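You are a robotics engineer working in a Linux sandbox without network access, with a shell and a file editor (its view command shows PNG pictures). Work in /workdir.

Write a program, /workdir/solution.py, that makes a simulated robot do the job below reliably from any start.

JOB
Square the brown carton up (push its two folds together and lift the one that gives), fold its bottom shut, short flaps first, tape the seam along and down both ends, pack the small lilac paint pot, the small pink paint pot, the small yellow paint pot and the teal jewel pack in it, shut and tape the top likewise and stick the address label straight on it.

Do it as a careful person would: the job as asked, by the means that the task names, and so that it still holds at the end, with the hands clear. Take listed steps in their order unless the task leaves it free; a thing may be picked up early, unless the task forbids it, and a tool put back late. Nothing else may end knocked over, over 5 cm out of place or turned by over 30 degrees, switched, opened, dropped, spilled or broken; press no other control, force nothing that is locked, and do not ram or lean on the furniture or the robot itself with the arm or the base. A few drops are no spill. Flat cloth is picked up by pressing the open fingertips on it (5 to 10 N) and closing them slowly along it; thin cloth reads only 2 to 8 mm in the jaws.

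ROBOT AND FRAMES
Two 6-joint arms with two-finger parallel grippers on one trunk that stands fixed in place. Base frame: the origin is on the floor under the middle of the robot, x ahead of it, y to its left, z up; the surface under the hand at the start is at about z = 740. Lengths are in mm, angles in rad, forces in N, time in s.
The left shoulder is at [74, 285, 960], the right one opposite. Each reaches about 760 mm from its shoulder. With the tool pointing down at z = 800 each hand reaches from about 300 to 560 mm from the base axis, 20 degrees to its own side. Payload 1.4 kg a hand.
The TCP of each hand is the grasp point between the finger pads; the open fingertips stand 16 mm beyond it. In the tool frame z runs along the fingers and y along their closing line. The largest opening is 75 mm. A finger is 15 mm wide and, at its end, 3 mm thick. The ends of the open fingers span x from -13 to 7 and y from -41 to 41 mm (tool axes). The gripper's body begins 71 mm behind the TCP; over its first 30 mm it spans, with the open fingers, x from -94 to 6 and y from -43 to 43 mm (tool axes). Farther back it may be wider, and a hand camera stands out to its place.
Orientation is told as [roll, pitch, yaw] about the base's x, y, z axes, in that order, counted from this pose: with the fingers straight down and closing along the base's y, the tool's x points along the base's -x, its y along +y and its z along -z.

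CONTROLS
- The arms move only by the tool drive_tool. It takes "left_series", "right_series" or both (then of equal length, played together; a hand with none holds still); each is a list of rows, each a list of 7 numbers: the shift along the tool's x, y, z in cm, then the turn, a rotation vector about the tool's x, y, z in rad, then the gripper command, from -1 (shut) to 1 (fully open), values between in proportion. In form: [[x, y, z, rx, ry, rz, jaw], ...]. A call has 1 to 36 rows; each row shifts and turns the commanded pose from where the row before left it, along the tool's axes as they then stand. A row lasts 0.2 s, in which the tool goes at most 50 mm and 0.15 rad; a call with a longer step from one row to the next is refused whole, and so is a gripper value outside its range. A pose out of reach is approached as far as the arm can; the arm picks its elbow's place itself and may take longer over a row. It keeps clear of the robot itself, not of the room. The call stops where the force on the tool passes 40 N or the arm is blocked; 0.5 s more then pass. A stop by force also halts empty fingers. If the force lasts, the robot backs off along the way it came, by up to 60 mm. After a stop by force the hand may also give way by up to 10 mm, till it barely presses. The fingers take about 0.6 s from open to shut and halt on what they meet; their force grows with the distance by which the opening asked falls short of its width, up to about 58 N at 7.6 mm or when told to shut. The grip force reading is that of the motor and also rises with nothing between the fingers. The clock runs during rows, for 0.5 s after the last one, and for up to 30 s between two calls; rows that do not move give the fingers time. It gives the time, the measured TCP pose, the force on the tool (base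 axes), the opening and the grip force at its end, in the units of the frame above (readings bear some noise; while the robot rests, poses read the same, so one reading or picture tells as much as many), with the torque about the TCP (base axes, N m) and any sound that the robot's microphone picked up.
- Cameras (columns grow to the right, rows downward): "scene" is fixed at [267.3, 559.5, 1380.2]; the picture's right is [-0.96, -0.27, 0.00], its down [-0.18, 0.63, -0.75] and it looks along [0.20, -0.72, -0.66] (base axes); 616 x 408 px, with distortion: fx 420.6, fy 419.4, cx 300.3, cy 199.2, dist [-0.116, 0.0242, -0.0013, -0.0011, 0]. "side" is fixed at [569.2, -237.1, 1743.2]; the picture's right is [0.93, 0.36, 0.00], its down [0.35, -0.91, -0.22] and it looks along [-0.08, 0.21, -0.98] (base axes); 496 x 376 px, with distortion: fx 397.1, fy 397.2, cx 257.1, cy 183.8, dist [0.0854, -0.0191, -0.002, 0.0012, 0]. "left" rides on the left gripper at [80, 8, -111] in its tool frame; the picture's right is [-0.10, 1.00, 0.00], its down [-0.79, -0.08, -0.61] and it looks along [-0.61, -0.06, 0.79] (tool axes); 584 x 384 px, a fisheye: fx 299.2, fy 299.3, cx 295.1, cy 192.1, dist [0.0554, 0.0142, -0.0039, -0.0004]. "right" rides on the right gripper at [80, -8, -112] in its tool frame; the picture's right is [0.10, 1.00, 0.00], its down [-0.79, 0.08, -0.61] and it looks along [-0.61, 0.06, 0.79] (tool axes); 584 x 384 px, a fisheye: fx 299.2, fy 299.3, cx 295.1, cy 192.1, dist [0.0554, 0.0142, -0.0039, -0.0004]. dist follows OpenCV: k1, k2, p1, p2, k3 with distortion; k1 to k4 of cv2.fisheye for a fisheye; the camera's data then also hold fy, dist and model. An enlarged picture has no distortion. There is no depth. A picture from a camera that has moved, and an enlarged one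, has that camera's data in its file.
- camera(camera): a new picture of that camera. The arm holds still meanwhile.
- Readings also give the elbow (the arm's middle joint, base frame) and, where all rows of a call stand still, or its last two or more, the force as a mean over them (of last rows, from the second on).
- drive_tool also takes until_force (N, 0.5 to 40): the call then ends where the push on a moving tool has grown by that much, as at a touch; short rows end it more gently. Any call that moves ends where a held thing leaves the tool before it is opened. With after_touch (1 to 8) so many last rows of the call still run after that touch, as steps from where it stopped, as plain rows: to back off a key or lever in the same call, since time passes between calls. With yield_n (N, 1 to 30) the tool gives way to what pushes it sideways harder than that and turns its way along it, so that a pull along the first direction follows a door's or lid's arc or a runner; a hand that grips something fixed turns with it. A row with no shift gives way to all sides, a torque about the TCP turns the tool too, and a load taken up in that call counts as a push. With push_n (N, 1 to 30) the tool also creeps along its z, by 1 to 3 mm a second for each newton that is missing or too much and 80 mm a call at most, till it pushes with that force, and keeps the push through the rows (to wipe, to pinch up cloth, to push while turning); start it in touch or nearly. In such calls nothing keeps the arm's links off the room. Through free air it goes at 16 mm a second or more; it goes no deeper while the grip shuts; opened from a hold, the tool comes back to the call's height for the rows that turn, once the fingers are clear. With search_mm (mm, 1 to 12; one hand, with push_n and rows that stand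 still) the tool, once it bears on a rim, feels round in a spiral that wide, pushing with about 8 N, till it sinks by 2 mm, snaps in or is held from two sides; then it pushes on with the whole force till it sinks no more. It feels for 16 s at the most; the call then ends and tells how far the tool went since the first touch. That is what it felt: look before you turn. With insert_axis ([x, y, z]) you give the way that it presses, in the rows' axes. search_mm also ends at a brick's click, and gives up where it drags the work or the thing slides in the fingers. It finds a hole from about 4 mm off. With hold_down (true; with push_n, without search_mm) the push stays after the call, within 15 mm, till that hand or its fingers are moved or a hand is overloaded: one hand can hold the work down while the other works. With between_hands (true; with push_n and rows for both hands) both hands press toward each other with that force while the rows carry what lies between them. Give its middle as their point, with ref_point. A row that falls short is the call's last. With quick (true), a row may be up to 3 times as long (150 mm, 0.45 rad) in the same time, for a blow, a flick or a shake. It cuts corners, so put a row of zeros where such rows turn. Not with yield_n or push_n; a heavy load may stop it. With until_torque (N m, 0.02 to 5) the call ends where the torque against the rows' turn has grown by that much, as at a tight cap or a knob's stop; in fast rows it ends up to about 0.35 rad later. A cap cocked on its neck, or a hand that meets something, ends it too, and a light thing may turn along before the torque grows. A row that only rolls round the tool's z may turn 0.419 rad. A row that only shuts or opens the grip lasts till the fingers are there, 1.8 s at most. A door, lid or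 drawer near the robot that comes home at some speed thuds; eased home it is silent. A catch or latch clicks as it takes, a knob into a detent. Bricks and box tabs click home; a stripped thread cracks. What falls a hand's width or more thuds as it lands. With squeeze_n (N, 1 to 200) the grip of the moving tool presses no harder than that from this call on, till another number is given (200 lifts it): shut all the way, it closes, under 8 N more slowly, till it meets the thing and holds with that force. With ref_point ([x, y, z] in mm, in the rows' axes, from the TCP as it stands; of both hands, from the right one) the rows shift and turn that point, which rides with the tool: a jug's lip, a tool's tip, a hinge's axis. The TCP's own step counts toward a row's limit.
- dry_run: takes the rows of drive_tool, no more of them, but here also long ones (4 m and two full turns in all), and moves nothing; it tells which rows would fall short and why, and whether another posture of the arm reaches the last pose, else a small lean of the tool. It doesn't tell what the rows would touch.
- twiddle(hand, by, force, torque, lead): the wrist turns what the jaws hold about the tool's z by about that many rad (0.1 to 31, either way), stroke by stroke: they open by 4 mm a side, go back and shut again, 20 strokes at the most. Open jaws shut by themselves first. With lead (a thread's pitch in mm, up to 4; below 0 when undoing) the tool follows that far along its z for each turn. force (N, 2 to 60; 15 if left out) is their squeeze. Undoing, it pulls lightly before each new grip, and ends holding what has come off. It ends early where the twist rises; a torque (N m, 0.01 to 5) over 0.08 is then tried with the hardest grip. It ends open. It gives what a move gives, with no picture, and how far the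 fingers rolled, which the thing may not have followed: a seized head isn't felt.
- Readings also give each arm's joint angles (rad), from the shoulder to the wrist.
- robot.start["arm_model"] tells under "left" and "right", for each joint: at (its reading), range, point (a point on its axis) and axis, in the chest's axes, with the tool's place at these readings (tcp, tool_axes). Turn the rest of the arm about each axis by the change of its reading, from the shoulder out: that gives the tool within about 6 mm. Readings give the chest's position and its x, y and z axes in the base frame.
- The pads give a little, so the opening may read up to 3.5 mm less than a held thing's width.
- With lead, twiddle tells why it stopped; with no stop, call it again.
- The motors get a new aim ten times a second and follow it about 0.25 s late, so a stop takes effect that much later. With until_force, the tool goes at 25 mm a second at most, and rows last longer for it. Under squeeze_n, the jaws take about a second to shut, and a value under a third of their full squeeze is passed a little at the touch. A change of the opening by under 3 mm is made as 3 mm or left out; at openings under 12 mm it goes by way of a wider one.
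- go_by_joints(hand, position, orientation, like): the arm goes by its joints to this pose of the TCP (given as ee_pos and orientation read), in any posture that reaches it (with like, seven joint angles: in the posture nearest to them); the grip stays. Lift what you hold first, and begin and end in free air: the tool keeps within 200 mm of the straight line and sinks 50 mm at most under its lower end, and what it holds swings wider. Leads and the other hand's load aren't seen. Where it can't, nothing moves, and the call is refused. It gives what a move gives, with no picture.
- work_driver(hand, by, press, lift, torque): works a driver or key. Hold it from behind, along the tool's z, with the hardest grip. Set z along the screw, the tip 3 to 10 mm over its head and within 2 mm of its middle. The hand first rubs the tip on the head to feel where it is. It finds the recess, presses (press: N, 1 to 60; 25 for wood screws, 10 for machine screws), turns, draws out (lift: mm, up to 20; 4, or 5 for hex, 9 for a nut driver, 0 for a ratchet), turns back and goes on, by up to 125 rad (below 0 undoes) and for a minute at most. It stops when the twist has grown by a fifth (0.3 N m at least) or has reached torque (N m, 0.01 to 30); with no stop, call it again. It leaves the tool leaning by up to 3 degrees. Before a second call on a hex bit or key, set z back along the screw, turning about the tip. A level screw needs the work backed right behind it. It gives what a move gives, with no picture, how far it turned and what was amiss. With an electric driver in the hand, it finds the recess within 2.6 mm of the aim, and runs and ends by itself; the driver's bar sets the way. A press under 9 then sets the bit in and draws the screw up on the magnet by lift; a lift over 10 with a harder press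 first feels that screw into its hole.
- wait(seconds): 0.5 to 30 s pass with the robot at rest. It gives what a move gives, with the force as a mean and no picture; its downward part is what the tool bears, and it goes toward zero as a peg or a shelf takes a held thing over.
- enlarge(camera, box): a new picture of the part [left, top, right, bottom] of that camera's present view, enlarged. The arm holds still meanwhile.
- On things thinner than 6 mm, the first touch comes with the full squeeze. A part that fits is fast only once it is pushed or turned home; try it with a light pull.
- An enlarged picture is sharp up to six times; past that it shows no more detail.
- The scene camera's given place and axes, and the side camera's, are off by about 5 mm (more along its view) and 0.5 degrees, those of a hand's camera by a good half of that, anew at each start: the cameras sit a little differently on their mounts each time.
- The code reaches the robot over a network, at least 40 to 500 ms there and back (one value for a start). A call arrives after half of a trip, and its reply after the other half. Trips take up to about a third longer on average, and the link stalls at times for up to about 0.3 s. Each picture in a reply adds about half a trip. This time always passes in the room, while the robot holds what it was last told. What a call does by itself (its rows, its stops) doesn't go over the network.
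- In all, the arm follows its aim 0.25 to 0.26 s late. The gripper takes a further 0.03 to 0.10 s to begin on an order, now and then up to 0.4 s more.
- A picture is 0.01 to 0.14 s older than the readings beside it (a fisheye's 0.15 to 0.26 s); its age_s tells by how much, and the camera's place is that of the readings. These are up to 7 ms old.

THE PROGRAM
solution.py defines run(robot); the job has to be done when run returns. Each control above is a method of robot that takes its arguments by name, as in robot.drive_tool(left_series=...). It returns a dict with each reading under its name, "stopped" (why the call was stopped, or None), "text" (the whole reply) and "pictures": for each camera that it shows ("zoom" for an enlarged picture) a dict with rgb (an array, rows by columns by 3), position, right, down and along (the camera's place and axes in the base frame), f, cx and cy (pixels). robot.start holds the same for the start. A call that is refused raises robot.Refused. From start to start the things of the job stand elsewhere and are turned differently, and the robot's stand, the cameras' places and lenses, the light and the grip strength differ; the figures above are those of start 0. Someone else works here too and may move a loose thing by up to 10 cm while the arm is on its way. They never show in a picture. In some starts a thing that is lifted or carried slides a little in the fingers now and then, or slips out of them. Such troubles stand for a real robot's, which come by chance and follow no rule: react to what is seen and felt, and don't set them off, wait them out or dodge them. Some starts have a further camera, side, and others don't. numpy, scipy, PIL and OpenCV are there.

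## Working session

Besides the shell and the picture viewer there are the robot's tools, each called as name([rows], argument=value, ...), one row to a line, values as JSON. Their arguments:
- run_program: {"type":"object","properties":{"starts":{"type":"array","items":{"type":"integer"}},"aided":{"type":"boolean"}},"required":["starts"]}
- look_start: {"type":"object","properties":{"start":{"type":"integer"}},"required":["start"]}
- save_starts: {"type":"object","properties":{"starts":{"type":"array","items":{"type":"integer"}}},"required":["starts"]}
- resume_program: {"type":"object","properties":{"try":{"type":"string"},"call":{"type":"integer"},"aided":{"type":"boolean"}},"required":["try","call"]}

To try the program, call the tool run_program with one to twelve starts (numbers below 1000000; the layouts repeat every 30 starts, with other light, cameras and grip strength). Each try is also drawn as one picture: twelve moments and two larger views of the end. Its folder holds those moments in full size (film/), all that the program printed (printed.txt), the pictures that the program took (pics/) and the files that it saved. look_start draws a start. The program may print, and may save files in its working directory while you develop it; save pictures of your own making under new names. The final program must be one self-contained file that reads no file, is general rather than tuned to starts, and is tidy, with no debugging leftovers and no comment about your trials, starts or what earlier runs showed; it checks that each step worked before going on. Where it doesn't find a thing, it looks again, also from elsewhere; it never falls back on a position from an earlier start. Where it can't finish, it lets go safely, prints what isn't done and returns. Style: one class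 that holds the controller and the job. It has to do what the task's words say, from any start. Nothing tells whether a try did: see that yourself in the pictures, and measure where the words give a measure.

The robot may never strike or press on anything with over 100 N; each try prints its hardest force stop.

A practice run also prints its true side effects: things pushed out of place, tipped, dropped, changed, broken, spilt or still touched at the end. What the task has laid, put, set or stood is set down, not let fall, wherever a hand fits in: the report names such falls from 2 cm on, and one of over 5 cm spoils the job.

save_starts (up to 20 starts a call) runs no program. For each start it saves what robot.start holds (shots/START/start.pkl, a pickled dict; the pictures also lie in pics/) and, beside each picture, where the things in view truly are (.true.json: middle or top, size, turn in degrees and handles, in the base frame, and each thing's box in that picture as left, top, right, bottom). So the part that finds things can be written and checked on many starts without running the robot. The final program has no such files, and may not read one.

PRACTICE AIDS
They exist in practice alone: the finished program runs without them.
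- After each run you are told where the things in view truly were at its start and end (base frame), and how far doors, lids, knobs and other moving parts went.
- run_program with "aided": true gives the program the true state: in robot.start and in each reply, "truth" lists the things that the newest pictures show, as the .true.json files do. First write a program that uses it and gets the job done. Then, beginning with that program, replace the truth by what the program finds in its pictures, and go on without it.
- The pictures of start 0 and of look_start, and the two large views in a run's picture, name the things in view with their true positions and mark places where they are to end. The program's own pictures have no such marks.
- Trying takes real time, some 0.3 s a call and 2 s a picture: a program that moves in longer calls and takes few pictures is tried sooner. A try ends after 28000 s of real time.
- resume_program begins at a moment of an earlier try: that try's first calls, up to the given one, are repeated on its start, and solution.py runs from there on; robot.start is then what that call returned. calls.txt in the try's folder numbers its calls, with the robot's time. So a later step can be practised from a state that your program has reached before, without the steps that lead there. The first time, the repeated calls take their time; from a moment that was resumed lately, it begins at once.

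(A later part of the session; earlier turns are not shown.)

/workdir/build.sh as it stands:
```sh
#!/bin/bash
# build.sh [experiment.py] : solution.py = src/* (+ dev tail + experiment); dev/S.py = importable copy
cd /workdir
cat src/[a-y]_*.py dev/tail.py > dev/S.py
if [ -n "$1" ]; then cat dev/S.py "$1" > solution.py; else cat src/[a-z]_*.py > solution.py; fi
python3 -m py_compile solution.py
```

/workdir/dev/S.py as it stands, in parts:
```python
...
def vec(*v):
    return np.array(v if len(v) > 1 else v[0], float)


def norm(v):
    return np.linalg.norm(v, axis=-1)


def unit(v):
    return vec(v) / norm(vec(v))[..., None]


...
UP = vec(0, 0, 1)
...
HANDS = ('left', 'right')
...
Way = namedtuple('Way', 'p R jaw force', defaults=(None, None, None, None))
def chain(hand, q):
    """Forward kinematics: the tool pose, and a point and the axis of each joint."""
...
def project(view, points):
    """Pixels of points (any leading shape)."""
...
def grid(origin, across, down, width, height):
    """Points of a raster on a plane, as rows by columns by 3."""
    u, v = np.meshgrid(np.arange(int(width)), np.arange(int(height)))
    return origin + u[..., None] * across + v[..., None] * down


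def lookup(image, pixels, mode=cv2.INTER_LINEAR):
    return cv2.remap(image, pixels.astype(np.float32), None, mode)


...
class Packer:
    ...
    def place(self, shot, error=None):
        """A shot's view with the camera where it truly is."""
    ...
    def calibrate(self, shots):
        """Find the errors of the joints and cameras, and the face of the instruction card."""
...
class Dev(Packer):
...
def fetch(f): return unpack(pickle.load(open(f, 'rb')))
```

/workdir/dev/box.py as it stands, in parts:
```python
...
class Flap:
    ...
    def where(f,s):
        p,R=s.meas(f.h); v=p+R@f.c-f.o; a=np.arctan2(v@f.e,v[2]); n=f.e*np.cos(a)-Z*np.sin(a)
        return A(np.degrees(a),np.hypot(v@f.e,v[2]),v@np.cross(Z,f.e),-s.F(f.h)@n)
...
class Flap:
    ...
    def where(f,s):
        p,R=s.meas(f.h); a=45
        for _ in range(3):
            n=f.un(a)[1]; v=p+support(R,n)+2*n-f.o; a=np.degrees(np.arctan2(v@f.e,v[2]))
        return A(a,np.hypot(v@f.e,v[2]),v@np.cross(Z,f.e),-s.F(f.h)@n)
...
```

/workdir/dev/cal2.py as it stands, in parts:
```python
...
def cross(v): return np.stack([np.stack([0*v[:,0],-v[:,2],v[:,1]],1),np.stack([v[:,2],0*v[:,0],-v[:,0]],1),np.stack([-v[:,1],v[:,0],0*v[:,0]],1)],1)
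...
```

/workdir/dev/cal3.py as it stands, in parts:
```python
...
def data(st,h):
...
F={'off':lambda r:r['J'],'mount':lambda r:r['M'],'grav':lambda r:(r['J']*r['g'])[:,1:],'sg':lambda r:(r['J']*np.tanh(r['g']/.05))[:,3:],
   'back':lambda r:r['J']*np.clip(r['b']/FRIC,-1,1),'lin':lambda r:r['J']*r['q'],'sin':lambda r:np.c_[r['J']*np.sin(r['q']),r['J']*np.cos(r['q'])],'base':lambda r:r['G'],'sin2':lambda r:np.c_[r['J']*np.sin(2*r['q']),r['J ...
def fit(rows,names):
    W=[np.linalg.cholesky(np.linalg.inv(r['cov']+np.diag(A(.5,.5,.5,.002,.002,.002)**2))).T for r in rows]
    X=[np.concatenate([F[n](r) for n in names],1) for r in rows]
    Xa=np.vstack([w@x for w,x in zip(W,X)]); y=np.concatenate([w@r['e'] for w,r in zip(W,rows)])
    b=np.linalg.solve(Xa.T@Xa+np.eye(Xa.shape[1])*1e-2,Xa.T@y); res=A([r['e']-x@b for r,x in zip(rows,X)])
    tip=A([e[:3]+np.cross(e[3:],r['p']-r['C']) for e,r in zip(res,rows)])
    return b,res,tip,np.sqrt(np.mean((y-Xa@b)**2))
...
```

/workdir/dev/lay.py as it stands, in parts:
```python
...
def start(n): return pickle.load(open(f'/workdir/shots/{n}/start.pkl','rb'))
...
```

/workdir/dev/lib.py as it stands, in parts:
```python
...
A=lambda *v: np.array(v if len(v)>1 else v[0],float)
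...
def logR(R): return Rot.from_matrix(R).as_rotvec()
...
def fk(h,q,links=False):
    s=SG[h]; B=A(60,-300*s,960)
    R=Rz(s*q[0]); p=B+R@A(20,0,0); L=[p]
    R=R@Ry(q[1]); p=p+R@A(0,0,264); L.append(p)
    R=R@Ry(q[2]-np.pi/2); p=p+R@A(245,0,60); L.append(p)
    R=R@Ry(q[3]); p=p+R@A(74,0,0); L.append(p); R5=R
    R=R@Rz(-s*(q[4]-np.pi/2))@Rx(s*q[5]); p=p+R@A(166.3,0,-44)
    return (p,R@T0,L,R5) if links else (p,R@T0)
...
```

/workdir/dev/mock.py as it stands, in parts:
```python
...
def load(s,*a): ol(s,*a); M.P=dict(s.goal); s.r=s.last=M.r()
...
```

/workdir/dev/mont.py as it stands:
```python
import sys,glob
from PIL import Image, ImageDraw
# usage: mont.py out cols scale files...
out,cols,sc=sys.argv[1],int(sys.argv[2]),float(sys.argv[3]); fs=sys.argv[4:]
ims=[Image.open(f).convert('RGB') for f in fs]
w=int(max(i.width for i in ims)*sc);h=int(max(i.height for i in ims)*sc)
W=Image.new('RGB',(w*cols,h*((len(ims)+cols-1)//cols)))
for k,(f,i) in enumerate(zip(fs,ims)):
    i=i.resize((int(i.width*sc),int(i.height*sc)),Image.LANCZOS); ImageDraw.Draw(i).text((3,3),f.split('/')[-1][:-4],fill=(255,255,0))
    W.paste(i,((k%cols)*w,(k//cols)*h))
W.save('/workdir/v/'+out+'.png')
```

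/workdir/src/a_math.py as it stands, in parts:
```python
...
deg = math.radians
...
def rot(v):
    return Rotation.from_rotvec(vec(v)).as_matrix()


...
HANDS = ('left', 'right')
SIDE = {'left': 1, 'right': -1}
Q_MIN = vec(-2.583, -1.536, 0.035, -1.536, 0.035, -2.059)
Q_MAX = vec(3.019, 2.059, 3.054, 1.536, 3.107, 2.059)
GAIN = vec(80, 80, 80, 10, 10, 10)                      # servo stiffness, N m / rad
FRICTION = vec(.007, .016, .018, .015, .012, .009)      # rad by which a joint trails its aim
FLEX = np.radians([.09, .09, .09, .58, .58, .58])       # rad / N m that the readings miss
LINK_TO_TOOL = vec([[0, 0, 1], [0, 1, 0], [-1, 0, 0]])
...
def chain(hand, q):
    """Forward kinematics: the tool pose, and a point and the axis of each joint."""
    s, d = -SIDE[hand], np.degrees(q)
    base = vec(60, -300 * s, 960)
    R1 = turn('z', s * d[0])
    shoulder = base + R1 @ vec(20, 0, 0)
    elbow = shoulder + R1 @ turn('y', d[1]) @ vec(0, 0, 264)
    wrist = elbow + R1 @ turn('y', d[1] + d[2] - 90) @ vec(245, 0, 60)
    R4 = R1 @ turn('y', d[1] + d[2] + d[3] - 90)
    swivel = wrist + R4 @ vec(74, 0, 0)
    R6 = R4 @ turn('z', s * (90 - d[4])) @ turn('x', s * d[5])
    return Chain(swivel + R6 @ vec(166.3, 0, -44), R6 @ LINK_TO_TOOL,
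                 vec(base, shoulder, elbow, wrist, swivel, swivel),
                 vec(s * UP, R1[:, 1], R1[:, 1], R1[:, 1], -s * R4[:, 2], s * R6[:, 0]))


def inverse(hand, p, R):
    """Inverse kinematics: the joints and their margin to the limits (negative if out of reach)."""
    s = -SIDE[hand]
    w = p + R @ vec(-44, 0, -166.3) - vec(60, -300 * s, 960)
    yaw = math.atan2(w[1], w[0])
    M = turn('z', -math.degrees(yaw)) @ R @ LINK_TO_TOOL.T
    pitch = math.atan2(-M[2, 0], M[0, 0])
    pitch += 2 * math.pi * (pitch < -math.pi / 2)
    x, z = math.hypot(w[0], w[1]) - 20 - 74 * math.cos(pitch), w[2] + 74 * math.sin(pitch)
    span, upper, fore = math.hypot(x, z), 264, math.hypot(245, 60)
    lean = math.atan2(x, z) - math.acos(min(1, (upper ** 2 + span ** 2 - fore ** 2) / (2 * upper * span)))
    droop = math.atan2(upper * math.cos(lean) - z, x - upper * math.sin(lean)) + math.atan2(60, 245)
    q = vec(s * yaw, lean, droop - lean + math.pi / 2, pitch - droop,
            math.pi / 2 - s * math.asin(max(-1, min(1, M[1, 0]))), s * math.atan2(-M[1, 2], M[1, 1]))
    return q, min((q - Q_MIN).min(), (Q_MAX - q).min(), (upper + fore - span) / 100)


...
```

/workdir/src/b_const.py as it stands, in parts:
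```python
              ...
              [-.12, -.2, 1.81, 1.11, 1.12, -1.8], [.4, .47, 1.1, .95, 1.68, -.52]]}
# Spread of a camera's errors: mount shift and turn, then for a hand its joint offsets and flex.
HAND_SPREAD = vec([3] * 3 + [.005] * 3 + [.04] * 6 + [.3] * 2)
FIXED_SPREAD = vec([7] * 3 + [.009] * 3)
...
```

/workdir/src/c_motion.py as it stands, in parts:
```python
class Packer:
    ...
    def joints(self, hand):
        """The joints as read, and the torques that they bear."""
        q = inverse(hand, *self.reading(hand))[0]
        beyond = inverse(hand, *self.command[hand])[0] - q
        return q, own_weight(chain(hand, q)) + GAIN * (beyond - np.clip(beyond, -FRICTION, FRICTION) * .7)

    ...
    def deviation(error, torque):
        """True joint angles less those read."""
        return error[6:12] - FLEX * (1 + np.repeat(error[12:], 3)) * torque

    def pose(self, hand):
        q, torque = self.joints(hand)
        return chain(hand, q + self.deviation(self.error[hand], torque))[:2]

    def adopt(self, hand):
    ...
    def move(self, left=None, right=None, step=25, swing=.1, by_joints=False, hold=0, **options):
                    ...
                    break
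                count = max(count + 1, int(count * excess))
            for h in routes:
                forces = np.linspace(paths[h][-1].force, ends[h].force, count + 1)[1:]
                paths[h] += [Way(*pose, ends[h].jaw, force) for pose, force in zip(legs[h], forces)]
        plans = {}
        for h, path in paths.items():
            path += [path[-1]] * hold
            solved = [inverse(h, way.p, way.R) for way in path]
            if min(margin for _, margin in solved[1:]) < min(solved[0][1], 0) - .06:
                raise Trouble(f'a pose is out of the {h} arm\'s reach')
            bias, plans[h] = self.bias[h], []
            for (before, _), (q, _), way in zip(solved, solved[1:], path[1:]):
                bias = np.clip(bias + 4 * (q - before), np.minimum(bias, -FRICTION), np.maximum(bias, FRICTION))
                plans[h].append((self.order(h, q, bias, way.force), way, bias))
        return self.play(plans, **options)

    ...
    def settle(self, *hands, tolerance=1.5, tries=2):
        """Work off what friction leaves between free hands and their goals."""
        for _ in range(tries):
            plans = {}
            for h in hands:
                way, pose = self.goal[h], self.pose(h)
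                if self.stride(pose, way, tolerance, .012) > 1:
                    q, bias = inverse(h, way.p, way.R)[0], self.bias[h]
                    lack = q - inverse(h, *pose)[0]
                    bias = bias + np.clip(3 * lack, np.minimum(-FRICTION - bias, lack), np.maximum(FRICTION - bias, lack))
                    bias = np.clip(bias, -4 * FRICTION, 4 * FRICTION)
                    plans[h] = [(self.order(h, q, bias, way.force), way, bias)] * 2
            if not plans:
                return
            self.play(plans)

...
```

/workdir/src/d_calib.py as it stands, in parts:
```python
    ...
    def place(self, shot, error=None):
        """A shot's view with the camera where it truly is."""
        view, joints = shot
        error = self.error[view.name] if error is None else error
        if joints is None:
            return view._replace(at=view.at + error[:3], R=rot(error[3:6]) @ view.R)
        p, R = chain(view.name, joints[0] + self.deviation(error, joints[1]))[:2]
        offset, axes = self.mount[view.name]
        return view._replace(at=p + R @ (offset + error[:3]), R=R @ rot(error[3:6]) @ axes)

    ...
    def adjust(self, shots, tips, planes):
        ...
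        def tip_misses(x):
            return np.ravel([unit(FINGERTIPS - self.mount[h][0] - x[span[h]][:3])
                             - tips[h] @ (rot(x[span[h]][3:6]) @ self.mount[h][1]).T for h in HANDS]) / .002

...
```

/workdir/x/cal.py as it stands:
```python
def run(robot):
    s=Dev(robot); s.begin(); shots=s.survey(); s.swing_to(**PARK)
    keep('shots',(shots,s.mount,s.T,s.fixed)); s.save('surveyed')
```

```bash
cd /workdir; cat runs/040_start15/log.txt | cut -c1-300; cat > dev/t.py <<'E'
from S import *
import lay
print([(n,np.round(lay.start(n)['left_ee_pos']).astype(int).tolist(),np.round(lay.start(n)['right_ee_pos']).astype(int).tolist()) for n in (0,1,2,4,6,12,14,15,21,25)])
for st in sys.argv[1:]:
    shots,mount,T,fixed=fetch(f'/workdir/runs/040_start{st}/shots.pkl')
    s=Dev.__new__(Dev); s.mount=mount; s.fixed=fixed; s.clear={}; s.error={n:np.zeros(14 if n in HANDS else 6) for n in (*HANDS,*fixed)}; s.goal={h:Way() for h in HANDS}; s.pose=lambda h:(0,0)
    t=time.time(); s.calibrate(shots); print(st,'time %.1f'%(time.time()-t),'card',s.card)
    np.set_printoptions(precision=2)
    for n,e in s.error.items(): print('  ',n,e[:3],np.degrees(e[3:12]),e[12:])
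    cols={'yellow':lambda h,s,v:(abs(h-27)<8)&(s>170)&(v>120),'pink':lambda h,s,v:(abs(h-165)<10)&(s>80)&(v>110),'lilac':lambda h,s,v:(abs(h-130)<10)&(s>55)&(v>110)}
    for n,f in cols.items():
        t=vec(T[f'small {n} paint pot']['centre'])+19*UP; rows=[]; fx={}
        for sh in shots:
            v=s.place(sh)
            if unit(v.at-t)[2]<.3: continue
            uv=project(v,grid(t-vec(40,40,0),vec(.5,0,0),vec(0,.5,0),160,160)); hs=cv2.cvtColor(lookup(v.rgb,uv,cv2.INTER_CUBIC),cv2.COLOR_RGB2HSV).astype(int)
            N,lab,stt,cen=cv2.connectedComponentsWithStats(f(*hs.transpose(2,0,1)).astype(np.uint8))
            for k in range(1,N):
                a=stt[k,4]/4; w,hh=stt[k,2:4]/2
                if 450<a<1100 and abs(w-hh)<3 and a/(w*hh)>.72:
                    e=np.r_[cen[k]/2-40,0]
                    if v.name in HANDS: rows.append((v.at,unit(t+e-v.at)))
                    else: fx[v.name]=e[:2]
        if len(rows)>2:
            M=[np.eye(3)-np.outer(d,d) for _,d in rows]; P=np.linalg.solve(sum(M),sum(m@c for m,(c,_) in zip(M,rows)))
            print('     ',n,len(rows),'err',P-t,'res',np.sqrt(np.mean([norm(m@(P-c))**2 for m,(c,_) in zip(M,rows)])).round(2),fx)
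E
cd v; python3 ../dev/t.py 24 6 15 1
```

```text
#3 note: 'stopped in row 11 (right hand): the arm was blocked (forearm on something outside); the commanded pose is now the measured one' the right forearm leant on something, up to 18 N stopped in row 11 (right hand): the arm was blocked (forearm on something outside); the commanded pose is now the
#6 note: 'stopped in row 6 (right hand): the arm was blocked (forearm on something outside); the commanded pose is now the measured one' the right forearm leant on something, up to 41 N stopped in row 6 (right hand): the arm was blocked (forearm on something outside); the commanded pose is now the m
#9 note: 'stopped in row 8 (right hand): the arm was blocked (forearm on something outside); the commanded pose is now the measured one' the right forearm leant on something, up to 29 N stopped in row 8 (right hand): the arm was blocked (forearm on something outside); the commanded pose is now the m
#12 note: None the right forearm leant on something, up to 9 N
#15 note: 'stopped in row 17 (right hand): the arm was blocked; the commanded pose is now the measured one' the right forearm leant on something, up to 28 N stopped in row 17 (right hand): the arm was blocked; the commanded pose is now the measured one
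#18 note: 'stopped in row 8 (right hand): the arm was blocked; the commanded pose is now the measured one' the right forearm leant on something, up to 34 N stopped in row 8 (right hand): the arm was blocked; the commanded pose is now the measured one
#24 note: 'stopped in row 9 (right hand): the force on the tool passed its limit at 53 N (the readings are from after the stop); the commanded pose is now the measured one' stopped in row 9 (right hand): the force on the tool passed its limit at 53 N (the readings are from after the stop); the comma
#30 note: 'stopped in row 8 (right hand): the arm was blocked; the commanded pose is now the measured one' the right forearm leant on something, up to 21 N stopped in row 8 (right hand): the arm was blocked; the commanded pose is now the measured one
== saved surveyed at call 30 t 41.3
[(0, [272, 26, 957], [297, -260, 1003]), (1, [273, -3, 957], [314, -240, 1012]), (2, [268, -35, 956], [309, -431, 954]), (4, [320, 93, 955], [318, -530, 956]), (6, [294, 162, 991], [356, -169, 955]), (12, [288, 168, 994], [272, -444, 1000]), (14, [354, 174, 955], [271, -452, 954]), (15, [302, 428, 954], [266, 46, 956]), (21, [308, 121, 955], [304, -139, 954]), (25, [271, -23, 958], [303, -377, 1007])]
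24 time 12.5 card (array([785.8,  30.6, 892.4]), -15.721066418161035)
   left [-3.5  -1.13  3.51] [ 0.05 -0.75 -0.3  -1.14 -1.38  1.1   1.64  1.72  2.65] [-0.12 -0.01]
   right [ 1.84  4.24 -1.1 ] [-0.17 -0.04 -0.38  1.14 -0.51 -0.51  0.66 -2.18 -1.57] [-0.31 -0.44]
   scene [-5.43  7.07  2.02] [0.06 0.81 0.22] []
   side [-2.48  4.53 -0.86] [0.33 0.5  0.79] []
      lilac 3 err [-4.31 11.06 -1.8 ] res 0.85 {'scene': array([-4.98, 16.85]), 'side': array([-6.83, 15.64])}
6 time 11.3 card (array([753.8 , 387.86, 895.87]), 51.4437642981785)
   left [-3.49  1.83  7.15] [-0.3  -0.47 -0.02 -0.26 -0.51  0.35 -0.11 -0.88  0.09] [-0.44 -0.28]
   right [ 0.36 -0.68  2.6 ] [-0.22 -0.53  0.03 -0.26  0.26 -0.71  3.15 -0.08  1.44] [-0.47 -0.21]
   scene [-4.62  2.79 -3.12] [ 0.58  0.57 -0.35] []
   side [-1.8  -2.09 -3.99] [-0.31  0.5  -0.4 ] []
      pink 8 err [-8.25  1.38 -8.95] res 2.3 {'scene': array([-12.2 ,   5.48]), 'side': array([-10.21,  -1.96])}
      lilac 8 err [-10.12   0.05  -6.56] res 2.41 {'scene': array([-11.69,   3.82]), 'side': array([-10.73,  -1.54])}
15 time 10.9 card (array([649.37, 278.86, 807.61]), 86.43536468661263)
   left [-0.33 -0.78  1.27] [-0.1   0.02 -0.1   0.16  0.37 -0.21 -2.95 -1.5   2.01] [-0.55 -0.06]
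   right [ 2.86 -3.59  0.1 ] [-0.14  0.34 -0.22 -0.18 -0.97  1.64 -1.49  1.34 -1.82] [-0.38  0.18]
   scene [ 1.21 -0.51  1.46] [-0.08 -0.17 -0.01] []
   side [ 5.17 -3.56 -4.29] [-0.32 -0.4  -0.31] []
      yellow 9 err [ 8.69 -4.16 -6.4 ] res 4.84 {}
      pink 7 err [ -0.65 -15.29  -0.81] res 6.38 {'side': array([ 7.84, -8.26])}
      lilac 11 err [10.27 -5.68 -5.03] res 5.17 {'side': array([ 9.66, -8.83])}
1 time 13.1 card (array([777.03,  10.11, 892.26]), 12.393992637668726)
   left [-1.65  1.8   4.21] [-0.   -0.42 -0.08 -0.37 -1.33  0.98  0.67 -0.    4.05] [-0.2  -0.02]
   right [-0.46 -1.96  7.05] [-0.02 -0.3  -0.06  0.47 -0.22  0.36  1.43  0.21 -0.77] [-0.57 -0.29]
   scene [ -6.59  -8.37 -14.12] [-0.11  0.41  0.16] []
   side [-3.51 -1.5  -4.49] [-0.21  0.67  0.04] []
      pink 5 err [-9.68  2.03 -1.87] res 0.71 {'scene': array([-10.3,   2.5]), 'side': array([-9.78,  2.32])}
      lilac 3 err [-10.47   1.92  -3.13] res 0.5 {'scene': array([-9.88,  6.11]), 'side': array([-10.94,   3.51])}
```

```bash
cd /workdir; cat > dev/t2.py <<'E'
from S import *
import pickle as pk
shots,mount,T,fixed=fetch('/workdir/runs/040_start24/shots.pkl')
out,fx,T,am=pk.load(open('/workdir/runs/038_start24/cal.pkl','rb')); o2=[]
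for v,j in shots:
    if j is None: continue
    c=dict(rgb=v.rgb,position=v.at,right=v.R[:,0],down=v.R[:,1],along=v.R[:,2],f=v.f[0],fy=v.f[1],cx=v.centre[0],cy=v.centre[1],dist=v.dist,model='fisheye')
    o2.append(dict(h=v.name,cam=c,pose=chain(v.name,j[0])[:2],q=j[0],bias=np.zeros(6),tq=j[1]))
os.makedirs('/workdir/runs/038_start24y',exist_ok=True); pk.dump((out+o2,fx,T,am),open('/workdir/runs/038_start24y/cal.pkl','wb'))
E
(cd v; python3 ../dev/t2.py); python3 dev/cal1.py 24y | tail -1; python3 dev/cal2.py 24y; cat > dev/cal6.py <<'E'
from cal3 import *
np.set_printoptions(precision=2)
F['flex']=lambda r:np.c_[r['J'][:,:3]@r['g'][:3],r['J'][:,3:]@r['g'][3:]]
F['mt']=lambda r:r['M'][:,:5]; F['bt']=lambda r:r['G'][:,:3]; F['b5']=lambda r:r['G'][:,:5]
for h in('left','right'):
    rows=[r for r in data('24y',h) if r['i']>=60]
    for names in(['off','mt'],['off','mt','flex'],['off','mt','flex','bt'],['off','mt','flex','b5'],['off','mt','grav']):
        b,res,tip,chi=fit(rows,names); print(h,names,'chi %.2f'%chi,'tip',np.sqrt((tip**2).mean(0)),'\n    off',np.degrees(b[:6]),'mt',b[6:9],np.degrees(b[9:11]),np.degrees(b[11:13]),b[13:16],np.degrees(b[13:]) if 'grav' in names else np.degrees(b[16:]))
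E
python3 dev/cal6.py; ls runs/040_start15/film; python3 dev/mont.py a 2 1 runs/040_start15/pics/*scene.png runs/040_start15/film/0[03]*
```

```text
 313 378 351 408 316 453 387 416 463 166 411 536 387 479 273 442 432 460 302 469 306 184 303 251 399 283 462 253 317 272 180 269 422 111 401 218 493] [1415  172]
median px 0.29 anchors 0 
median px 0.29 anchors 45 0.17
median px 0.29 anchors 46 0.15
table z [751.7 765.7 816.5]
left ['off', 'mt'] chi 1.44 tip [1.56 2.15 1.27] 
    off [ 0.16  0.79 -1.41  2.79  1.52  2.97] mt [-6.59  0.95  9.41] [ 0.03 -0.5 ] [] [] []
left ['off', 'mt', 'flex'] chi 1.38 tip [1.49 2.11 0.99] 
    off [ 0.16  0.9  -1.33  2.69  1.5   3.  ] mt [-6.44  0.71  9.51] [ 0.01 -0.48] [ 0.02 -0.19] [] []
left ['off', 'mt', 'flex', 'bt'] chi 0.78 tip [0.57 0.99 0.92] 
    off [ 0.27 -1.07 -0.06  2.79  1.55  3.02] mt [-4.62  0.54  2.27] [ 0.01 -0.56] [-0.04 -0.19] [12.45 -1.8  -3.71] []
left ['off', 'mt', 'flex', 'b5'] chi 0.64 tip [0.6  0.76 0.8 ] 
    off [ 0.31 -0.73 -0.09  2.64  1.63  2.96] mt [-4.84  0.4   2.11] [-0.04 -0.5 ] [-0.05 -0.36] [13.73 -2.3  -0.69] [-0.23 -0.44]
left ['off', 'mt', 'grav'] chi 1.32 tip [1.4  2.05 1.05] 
    off [ 0.23  0.99 -1.97  2.34  1.58  3.09] mt [-6.41  0.86  8.81] [ 0.01 -0.49] [ 0.02 -0.1 ] [-0.01  0.    0.01] [-0.48  0.09  0.54]
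right ['off', 'mt'] chi 1.46 tip [1.3  0.78 0.85] 
    off [-0.66 -0.18  0.26  0.31 -1.98 -2.88] mt [ 1.45  5.38 -3.51] [-0.11 -0.11] [] [] []
right ['off', 'mt', 'flex'] chi 1.41 tip [1.1  0.82 0.86] 
    off [-0.67 -0.43  0.17  0.21 -2.01 -2.86] mt [ 1.44  5.43 -3.26] [-0.11 -0.1 ] [-0.02 -0.19] [] []
right ['off', 'mt', 'flex', 'bt'] chi 1.33 tip [0.68 0.83 0.55] 
    off [-0.58 -0.74  0.07  0.47 -1.96 -2.78] mt [ 1.62  5.28 -3.95] [-0.13 -0.11] [-0.03 -0.15] [ 0.93 -0.08 -2.2 ] []
right ['off', 'mt', 'flex', 'b5'] chi 0.63 tip [0.39 0.39 0.32] 
    off [-0.37  0.42 -0.16  0.28 -1.96 -2.35] mt [ 1.05  4.96 -2.97] [-0.31 -0.06] [-0.04 -0.33] [ 3.79 -2.54  4.38] [-0.01 -1.33]
right ['off', 'mt', 'grav'] chi 1.36 tip [1.05 0.77 0.92] 
    off [-0.61 -0.36 -0.14  0.03 -1.88 -2.8 ] mt [ 1.52  5.45 -3.68] [-0.09 -0.14] [-0.02 -0.08] [-0.01  0.01  0.  ] [-0.32  0.34  0.04]
00_0s.png
01_5s.png
02_5s.png
03_11s.png
04_16s.png
05_16s.png
06_21s.png
07_21s.png
08_30s.png
09_38s.png
10_38s.png
11_41s.png
```

View /workdir/runs/040_start15/film.png

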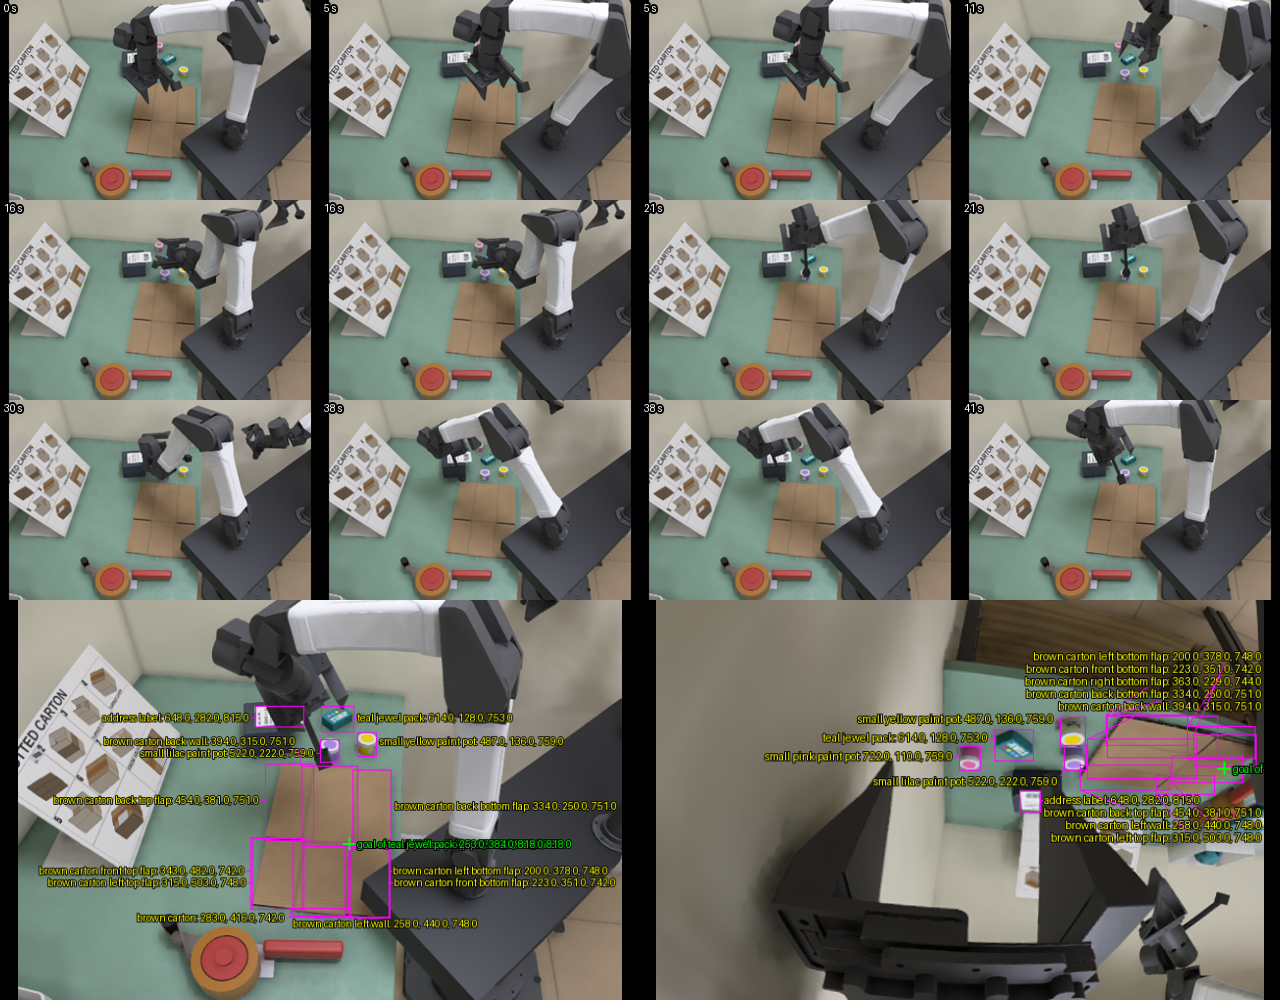

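```bash
cd /workdir
cat > dev/cal6.py <<'E'
from cal3 import *
np.set_printoptions(precision=1)
F['flex']=lambda r:np.c_[r['J'][:,:3]@r['g'][:3],r['J'][:,3:]@r['g'][3:]]
F['mt']=lambda r:r['M'][:,:5]; F['bt']=lambda r:r['G'][:,:3]; F['br']=lambda r:r['G'][:,3:5]; F['vel']=lambda r:r['J']*r['v']
def links(r):
    p,R,L,R5=fk(r['h'],r['q'],True); y=R5[:,1]; u=unit(L[1]-L[0]); f=unit(L[2]-L[1]); x=np.cross(y,A(0,0,1))
    return np.vstack([np.c_[x,y,u,f,R5[:,0],R5[:,2]],np.zeros((3,6))])
F['links']=links
for st in(24,0,33):
  for h in('left','right'):
    rows=data(st,h)
    for a,b in zip(rows,rows[1:]):
        qs=np.linspace(a['q'],b['q'],21); P=[fk(h,q) for q in qs]; n=np.ceil(20*max(max(np.linalg.norm(u[0]-v[0])/45,np.linalg.norm(logR(u[1].T@v[1]))/.14) for u,v in zip(P,P[1:])))
        b['v']=(b['q']-a['q'])/n; b['h']=h
    rows=rows[1:]; B=['off','mt','flex','vel','back']; print(st,h)
    for ex in([],['bt'],['bt','br'],['links'],['bt','br','links'],['lin'],['bt','br','sin']):
        b,res,tip,chi=fit(rows,B+ex); x=b[25:]; print('   ',ex,'chi %.2f'%chi,'tip',np.sqrt((tip**2).mean(0)),'flex',np.degrees(b[11:13]).round(2).tolist(),np.where(abs(x)<.04,np.degrees(x),x) if len(x)<12 else '')
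E
python3 dev/cal6.py
```

```text
24 left
    [] chi 1.61 tip [1.4 2.2 2.3] flex [0.02, 0.17] []
    ['bt'] chi 1.12 tip [0.9 1.2 2.2] flex [-0.01, 0.13] [ 8.8  0.7 -0.9]
    ['bt', 'br'] chi 1.05 tip [0.9 1.2 2.1] flex [-0.02, -0.03] [ 9.6  1.   1.8 -0.  -0.4]
    ['links'] chi 1.45 tip [1.2 2.1 2.1] flex [-0.01, 0.14] [-3.   1.4  1.7  3.6 -0.2  2.5]
    ['bt', 'br', 'links'] chi 1.01 tip [0.8 1.1 2. ] flex [-0.01, -0.05] [10.3  0.6  1.1 -0.1 -0.4 -5.1 -0.3  0.1  1.6  0.7  1.6]
    ['lin'] chi 1.52 tip [1.2 2.1 2.3] flex [0.04, 0.08] [ 0.1  0.8  0.4  0.1  0.2 -0. ]
    ['bt', 'br', 'sin'] chi 0.87 tip [0.9 1.1 2.3] flex [0.05, -0.29] 
24 right
    [] chi 1.77 tip [1.2 0.9 1.4] flex [-0.04, -0.38] []
    ['bt'] chi 1.66 tip [0.9 0.8 1.3] flex [-0.04, -0.36] [ 0.6 -1.1 -4.4]
    ['bt', 'br'] chi 1.14 tip [0.7 0.7 0.9] flex [-0.02, -0.52] [ 4.7 -2.7  0.1 -0.3 -1.1]
    ['links'] chi 1.67 tip [1.1 0.9 1.2] flex [-0.02, -0.37] [-3.7 -0.2  0.8  1.6  1.5 -1.8]
    ['bt', 'br', 'links'] chi 1.09 tip [0.7 0.7 0.9] flex [-0.0, -0.44] [ 4.9 -2.8 -1.9 -0.3 -1.1 -0.4  0.3  0.7 -0.2 -2.  -0.7]
    ['lin'] chi 1.70 tip [1.2 0.9 1.3] flex [0.06, -1.1] [0.2 1.1 0.2 0.6 0.6 0. ]
    ['bt', 'br', 'sin'] chi 1.06 tip [0.7 0.7 0.8] flex [0.01, -0.49] 
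0 left
    [] chi 1.63 tip [1.8 1.4 1.8] flex [0.0, 0.06] []
    ['bt'] chi 1.37 tip [1.4 1.3 2.1] flex [0.01, -0.02] [-4.  -4.6  6.9]
    ['bt', 'br'] chi 1.13 tip [1.2 1.1 1.2] flex [0.01, -0.2] [-2.7 -1.9  6.9  0.3 -0.7]
    ['links'] chi 1.51 tip [2.4 1.3 1.8] flex [-0.02, 0.01] [-5.4 -2.6  1.1  3.4  0.2  4.6]
    ['bt', 'br', 'links'] chi 1.06 tip [1.2 0.9 1.3] flex [-0.02, -0.34] [-3.4 -2.1  8.   0.2 -0.8 -5.7  0.3  2.1  3.8  5.2  3.4]
    ['lin'] chi 1.48 tip [1.9 1.3 1.8] flex [-0.03, -0.08] [-0.   0.2  0.4  0.3  0.2 -0.2]
    ['bt', 'br', 'sin'] chi 1.00 tip [1.2 1.  1.2] flex [0.03, -0.11] 
0 right
    [] chi 1.80 tip [2.1 1.8 1.7] flex [-0.05, -0.3] []
    ['bt'] chi 1.42 tip [1.5 1.4 2.1] flex [-0.05, -0.15] [ 4.5 -5.4 -1.2]
    ['bt', 'br'] chi 1.29 tip [1.  1.1 1. ] flex [-0.03, -0.18] [ 6.2 -6.3  1.5 -0.2 -0.9]
    ['links'] chi 1.61 tip [2.1 1.3 1.6] flex [-0.06, -0.2] [-3.5 -3.2 -0.9  2.8  1.4 -0.3]
    ['bt', 'br', 'links'] chi 1.26 tip [1.  0.9 0.9] flex [-0.05, -0.2] [ 5.8 -6.6  3.8 -0.1 -1.  -2.8 -0.2  0.6  2.8  2.4  1.1]
    ['lin'] chi 1.76 tip [2.1 1.7 1.7] flex [0.01, -0.43] [ 0.3  0.7  0.1  0.1  0.  -0. ]
    ['bt', 'br', 'sin'] chi 1.21 tip [1.  0.9 0.9] flex [-0.02, -0.0] 
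33 left
    [] chi 2.07 tip [1.9 2.8 2. ] flex [0.02, 0.02] []
    ['bt'] chi 1.44 tip [1.2 1.2 1.7] flex [-0.01, -0.07] [9.8 1.  1.7]
    ['bt', 'br'] chi 1.13 tip [1.  1.1 1.1] flex [-0.02, -0.27] [11.5  2.8  4.3  0.3 -0.8]
    ['links'] chi 1.75 tip [1.7 2.2 1.6] flex [-0.04, -0.0] [-3.5  1.3  3.1  4.9 -0.3  3.9]
    ['bt', 'br', 'links'] chi 1.09 tip [1. 1. 1.] flex [-0.03, -0.26] [10.9  2.8  3.9  0.3 -0.8 -3.3  0.5  1.7  2.2  1.8  0.7]
    ['lin'] chi 1.89 tip [1.8 2.4 2.1] flex [-0.06, 0.07] [-0.1  0.5  0.8  0.1  0.2 -0.1]
    ['bt', 'br', 'sin'] chi 1.05 tip [1.  1.  1.1] flex [-0.03, -0.1] 
33 right
    [] chi 1.29 tip [1.1 1.3 1.4] flex [-0.08, -0.14] []
    ['bt'] chi 1.00 tip [0.9 0.9 1.2] flex [-0.04, -0.18] [-6.5 -1.1  3. ]
    ['bt', 'br'] chi 0.94 tip [0.8 0.9 1.2] flex [-0.04, -0.27] [-5.5 -1.   5.9  0.2 -0.4]
    ['links'] chi 1.16 tip [1.  1.2 1.2] flex [-0.04, -0.12] [-4.3  0.9  0.3 -1.1  1.7  0.9]
    ['bt', 'br', 'links'] chi 0.93 tip [0.8 0.9 1.2] flex [-0.04, -0.25] [-5.5 -0.7  4.7  0.1 -0.4 -0.2 -0.4 -0.5 -0.5 -0.5  0.9]
    ['lin'] chi 1.27 tip [1.1 1.3 1.3] flex [-0.02, -0.38] [ 0.2  0.4 -0.1  0.1  0.2 -0. ]
    ['bt', 'br', 'sin'] chi 0.87 tip [0.8 0.9 1. ] flex [0.01, -0.13] 
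```

```bash
cd /workdir; python3 - <<'E'
import re
def sub(f,*pairs):
    s=open(f).read()
    for a,b in pairs:
        assert s.count(a)==1,(f,a,s.count(a)); s=s.replace(a,b)
    open(f,'w').write(s)
open('dev/ed.py','w').write('''def sub(f,*pairs):
    f='/workdir/'+f; s=open(f).read()
    for a,b in pairs:
        assert s.count(a)==1,(f,a,s.count(a)); s=s.replace(a,b)
    open(f,'w').write(s)
''')
sub('src/a_math.py',("FLEX = np.radians([.09, .09, .09, .58, .58, .58])       # rad / N m that the readings miss",
"FLEX = np.radians([.03, .03, .03, .3, .3, .3])          # rad / N m that the readings miss\nPLAY = deg(.22)                                         # backlash, taken up by the load"),
("SIDE = {'left': 1, 'right': -1}\n","SIDE = {'left': 1, 'right': -1}\nBASE = {h: vec(60, 300 * SIDE[h], 960) for h in HANDS}\n"),
("    base = vec(60, -300 * s, 960)\n","    base = BASE[hand]\n"),("- vec(60, -300 * s, 960)","- BASE[hand]"))
sub('src/b_const.py',("""# Spread of a camera's errors: mount shift and turn, then for a hand its joint offsets and flex.
HAND_SPREAD = vec([3] * 3 + [.005] * 3 + [.04] * 6 + [.3] * 2)""","""# Spread of the errors: shift and turn of a fixed camera or an arm's base; for an arm also its
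# joint offsets and the shift and turn of its camera.
HAND_SPREAD = vec([6] * 3 + [.008, .008, .002] + [.015] * 3 + [.04] * 3 + [3] * 3 + [.005] * 3)"""))
sub('src/c_motion.py',("np.zeros(14 if","np.zeros(18 if"),
("return error[6:12] - FLEX * (1 + np.repeat(error[12:], 3)) * torque","return error[6:12] - FLEX * torque - PLAY * np.tanh(torque / GAIN / .01)"),
("""    def pose(self, hand):
        q, torque = self.joints(hand)
        return chain(hand, q + self.deviation(self.error[hand], torque))[:2]
""","""    def true_pose(self, hand, joints, error):
        p, R = chain(hand, joints[0] + self.deviation(error, joints[1]))[:2]
        return BASE[hand] + error[:3] + rot(error[3:6]) @ (p - BASE[hand]), rot(error[3:6]) @ R

    def pose(self, hand):
        return self.true_pose(hand, self.joints(hand), self.error[hand])

    def solve(self, hand, pose):
        \"\"\"The true joint angles for a pose, and their margin.\"\"\"
        shift, tilt = self.error[hand][:3], rot(self.error[hand][3:6])
        return inverse(hand, BASE[hand] + (pose[0] - BASE[hand] - shift) @ tilt, tilt.T @ pose[1])
"""),
("solved = [inverse(h, way.p, way.R) for way in path]","solved = [self.solve(h, way) for way in path]"),
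("q, bias = inverse(h, way.p, way.R)[0], self.bias[h]","q, bias = self.solve(h, way)[0], self.bias[h]"),("lack = q - inverse(h, *pose)[0]","lack = q - self.solve(h, pose)[0]"))
sub('src/d_calib.py',("""        p, R = chain(view.name, joints[0] + self.deviation(error, joints[1]))[:2]
""","""        p, R = self.true_pose(view.name, joints, error)
"""),("(offset + error[:3]), R=R @ rot(error[3:6]) @ axes)","(offset + error[12:15]), R=R @ rot(error[15:]) @ axes)"),
("x[span[h]][:3])","x[span[h]][12:15])"),("rot(x[span[h]][3:6])","rot(x[span[h]][15:])"))
sub('dev/t.py',("14 if","18 if"),("e[12:])","e[12:15],np.degrees(e[15:]))"),("print([(n,np.round","0 and print([(n,np.round"),
("    cols={","""    if st=='24':
        import pickle as pk; C,Rc,_,_=pk.load(open('/workdir/v/ba24y.pkl','rb')); V=[s.place(x) for x in shots[2:]]
        a=vec([v.at for v in V]+[v.at+v.R[:,2]*150 for v in V]); b=np.vstack([C[60:],C[60:]+Rc[60:,:,2]*150]); R=Rotation.align_vectors(b-b.mean(0),a-a.mean(0))[0]
        print('  gauge',b.mean(0)-a.mean(0),np.degrees(R.as_rotvec()),'rms',(R.apply(a-a.mean(0))+b.mean(0)-b).std(0),'scale',norm(b-b.mean(0)).sum()/norm(a-a.mean(0)).sum())
    cols={"""))
E
./build.sh x/cal.py; cd v; python3 ../dev/t.py 24 6 15 1
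```

```text
24 time 13.8 card (array([793.9,  19. , 890.5]), -16.575092328376808)
   left [ 4.55  1.29 -0.9 ] [ 0.05 -0.08 -0.    0.04  0.15 -0.03  1.78  1.55  3.1 ] [-4.2  -1.07  4.  ] [ 0.08 -0.58 -0.23]
   right [-2.61 -3.08 -1.05] [ 0.03 -0.4  -0.   -0.02  0.39 -0.26 -0.2  -2.16 -2.2 ] [ 2.14  4.45 -1.82] [-0.1   0.01 -0.11]
   scene [-2.1   2.7   1.92] [-0.09  0.55 -0.11] [] []
   side [-0.56 -0.25  0.73] [0.02 0.37 0.17] [] []
  gauge [ 3.43 -2.54  4.73] [ 0.04 -0.95 -0.34] rms [1.1  1.33 1.16] scale 0.9978357393707148
      lilac 3 err [-5.11  0.73 -2.51] res 0.82 {'scene': array([-3.65,  7.82]), 'side': array([-6.19,  3.26])}
6 time 13.1 card (array([755.34, 389.1 , 895.22]), 51.599848308906324)
   left [-0.93  1.2   3.9 ] [ 0.05 -0.38  0.01 -0.31  0.25  0.57 -1.02 -0.89  0.13] [-3.94  1.62  7.16] [-0.37 -0.29 -0.11]
   right [ 4.3  -1.94  1.21] [-0.16 -0.15 -0.   -0.    0.55 -0.76  2.74 -0.3   1.53] [ 0.17 -0.77  2.2 ] [-0.26 -0.38  0.06]
   scene [-3.61  3.07 -3.17] [ 0.58  0.48 -0.3 ] [] []
   side [-0.99 -2.06 -3.78] [-0.28  0.33 -0.22] [] []
      pink 8 err [-6.1   2.01 -8.04] res 2.08 {'scene': array([-8.43,  5.63]), 'side': array([-6.96, -0.88])}
      lilac 8 err [-6.69  0.94 -6.55] res 2.18 {'scene': array([-7.97,  3.99]), 'side': array([-7.33, -0.89])}
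15 time 11.9 card (array([641.88, 279.03, 810.54]), 103.16400533307765)
   left [-6.28 -0.24  3.19] [-0.11 -0.06  0.   -0.08  0.22 -0.32 -2.76 -1.44  2.45] [-0.35 -0.23  1.45] [ 0.11 -0.01  0.  ]
   right [ 4.24  3.   -1.59] [-0.02 -0.04  0.    0.17 -0.67  0.36  0.16  1.23 -1.7 ] [ 3.11 -3.96  0.36] [-0.28  0.2  -0.27]
   scene [ 0.29 -0.82  0.98] [-0.07 -0.08 -0.07] [] []
   side [ 2.48 -2.98 -3.15] [-0.26 -0.16 -0.25] [] []
      yellow 9 err [ 3.89 -3.93 -0.64] res 4.23 {}
      pink 7 err [ -6.71 -11.38   1.58] res 5.78 {'side': array([ 1.16, -6.63])}
      lilac 11 err [ 4.51 -5.39 -0.98] res 5.12 {'side': array([ 2.77, -7.18])}
1 time 14.6 card (array([781.75,   4.91, 893.46]), 12.362436834175313)
   left [-0.06  5.    4.3 ] [ 0.14 -0.84  0.   -0.06  0.55 -0.15  0.93 -0.18  4.47] [-2.45  1.75  4.79] [-0.01 -0.23 -0.08]
   right [3.53 0.9  2.67] [-0.01 -0.01  0.    0.24 -0.44  0.23  1.32  0.09 -1.24] [-0.56 -1.6   6.97] [ 0.11 -0.23  0.18]
   scene [-2.27 -6.31 -9.41] [-0.24  0.35  0.12] [] []
   side [-2.46 -1.71 -0.07] [-0.23  0.51 -0.  ] [] []
      pink 5 err [-5.48  1.07  1.81] res 0.78 {'scene': array([-7.71, -0.88]), 'side': array([-5.53,  1.28])}
      lilac 3 err [-5.98  1.22 -0.22] res 0.82 {'scene': array([-5.73,  2.55]), 'side': array([-5.34,  2.3 ])}
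```

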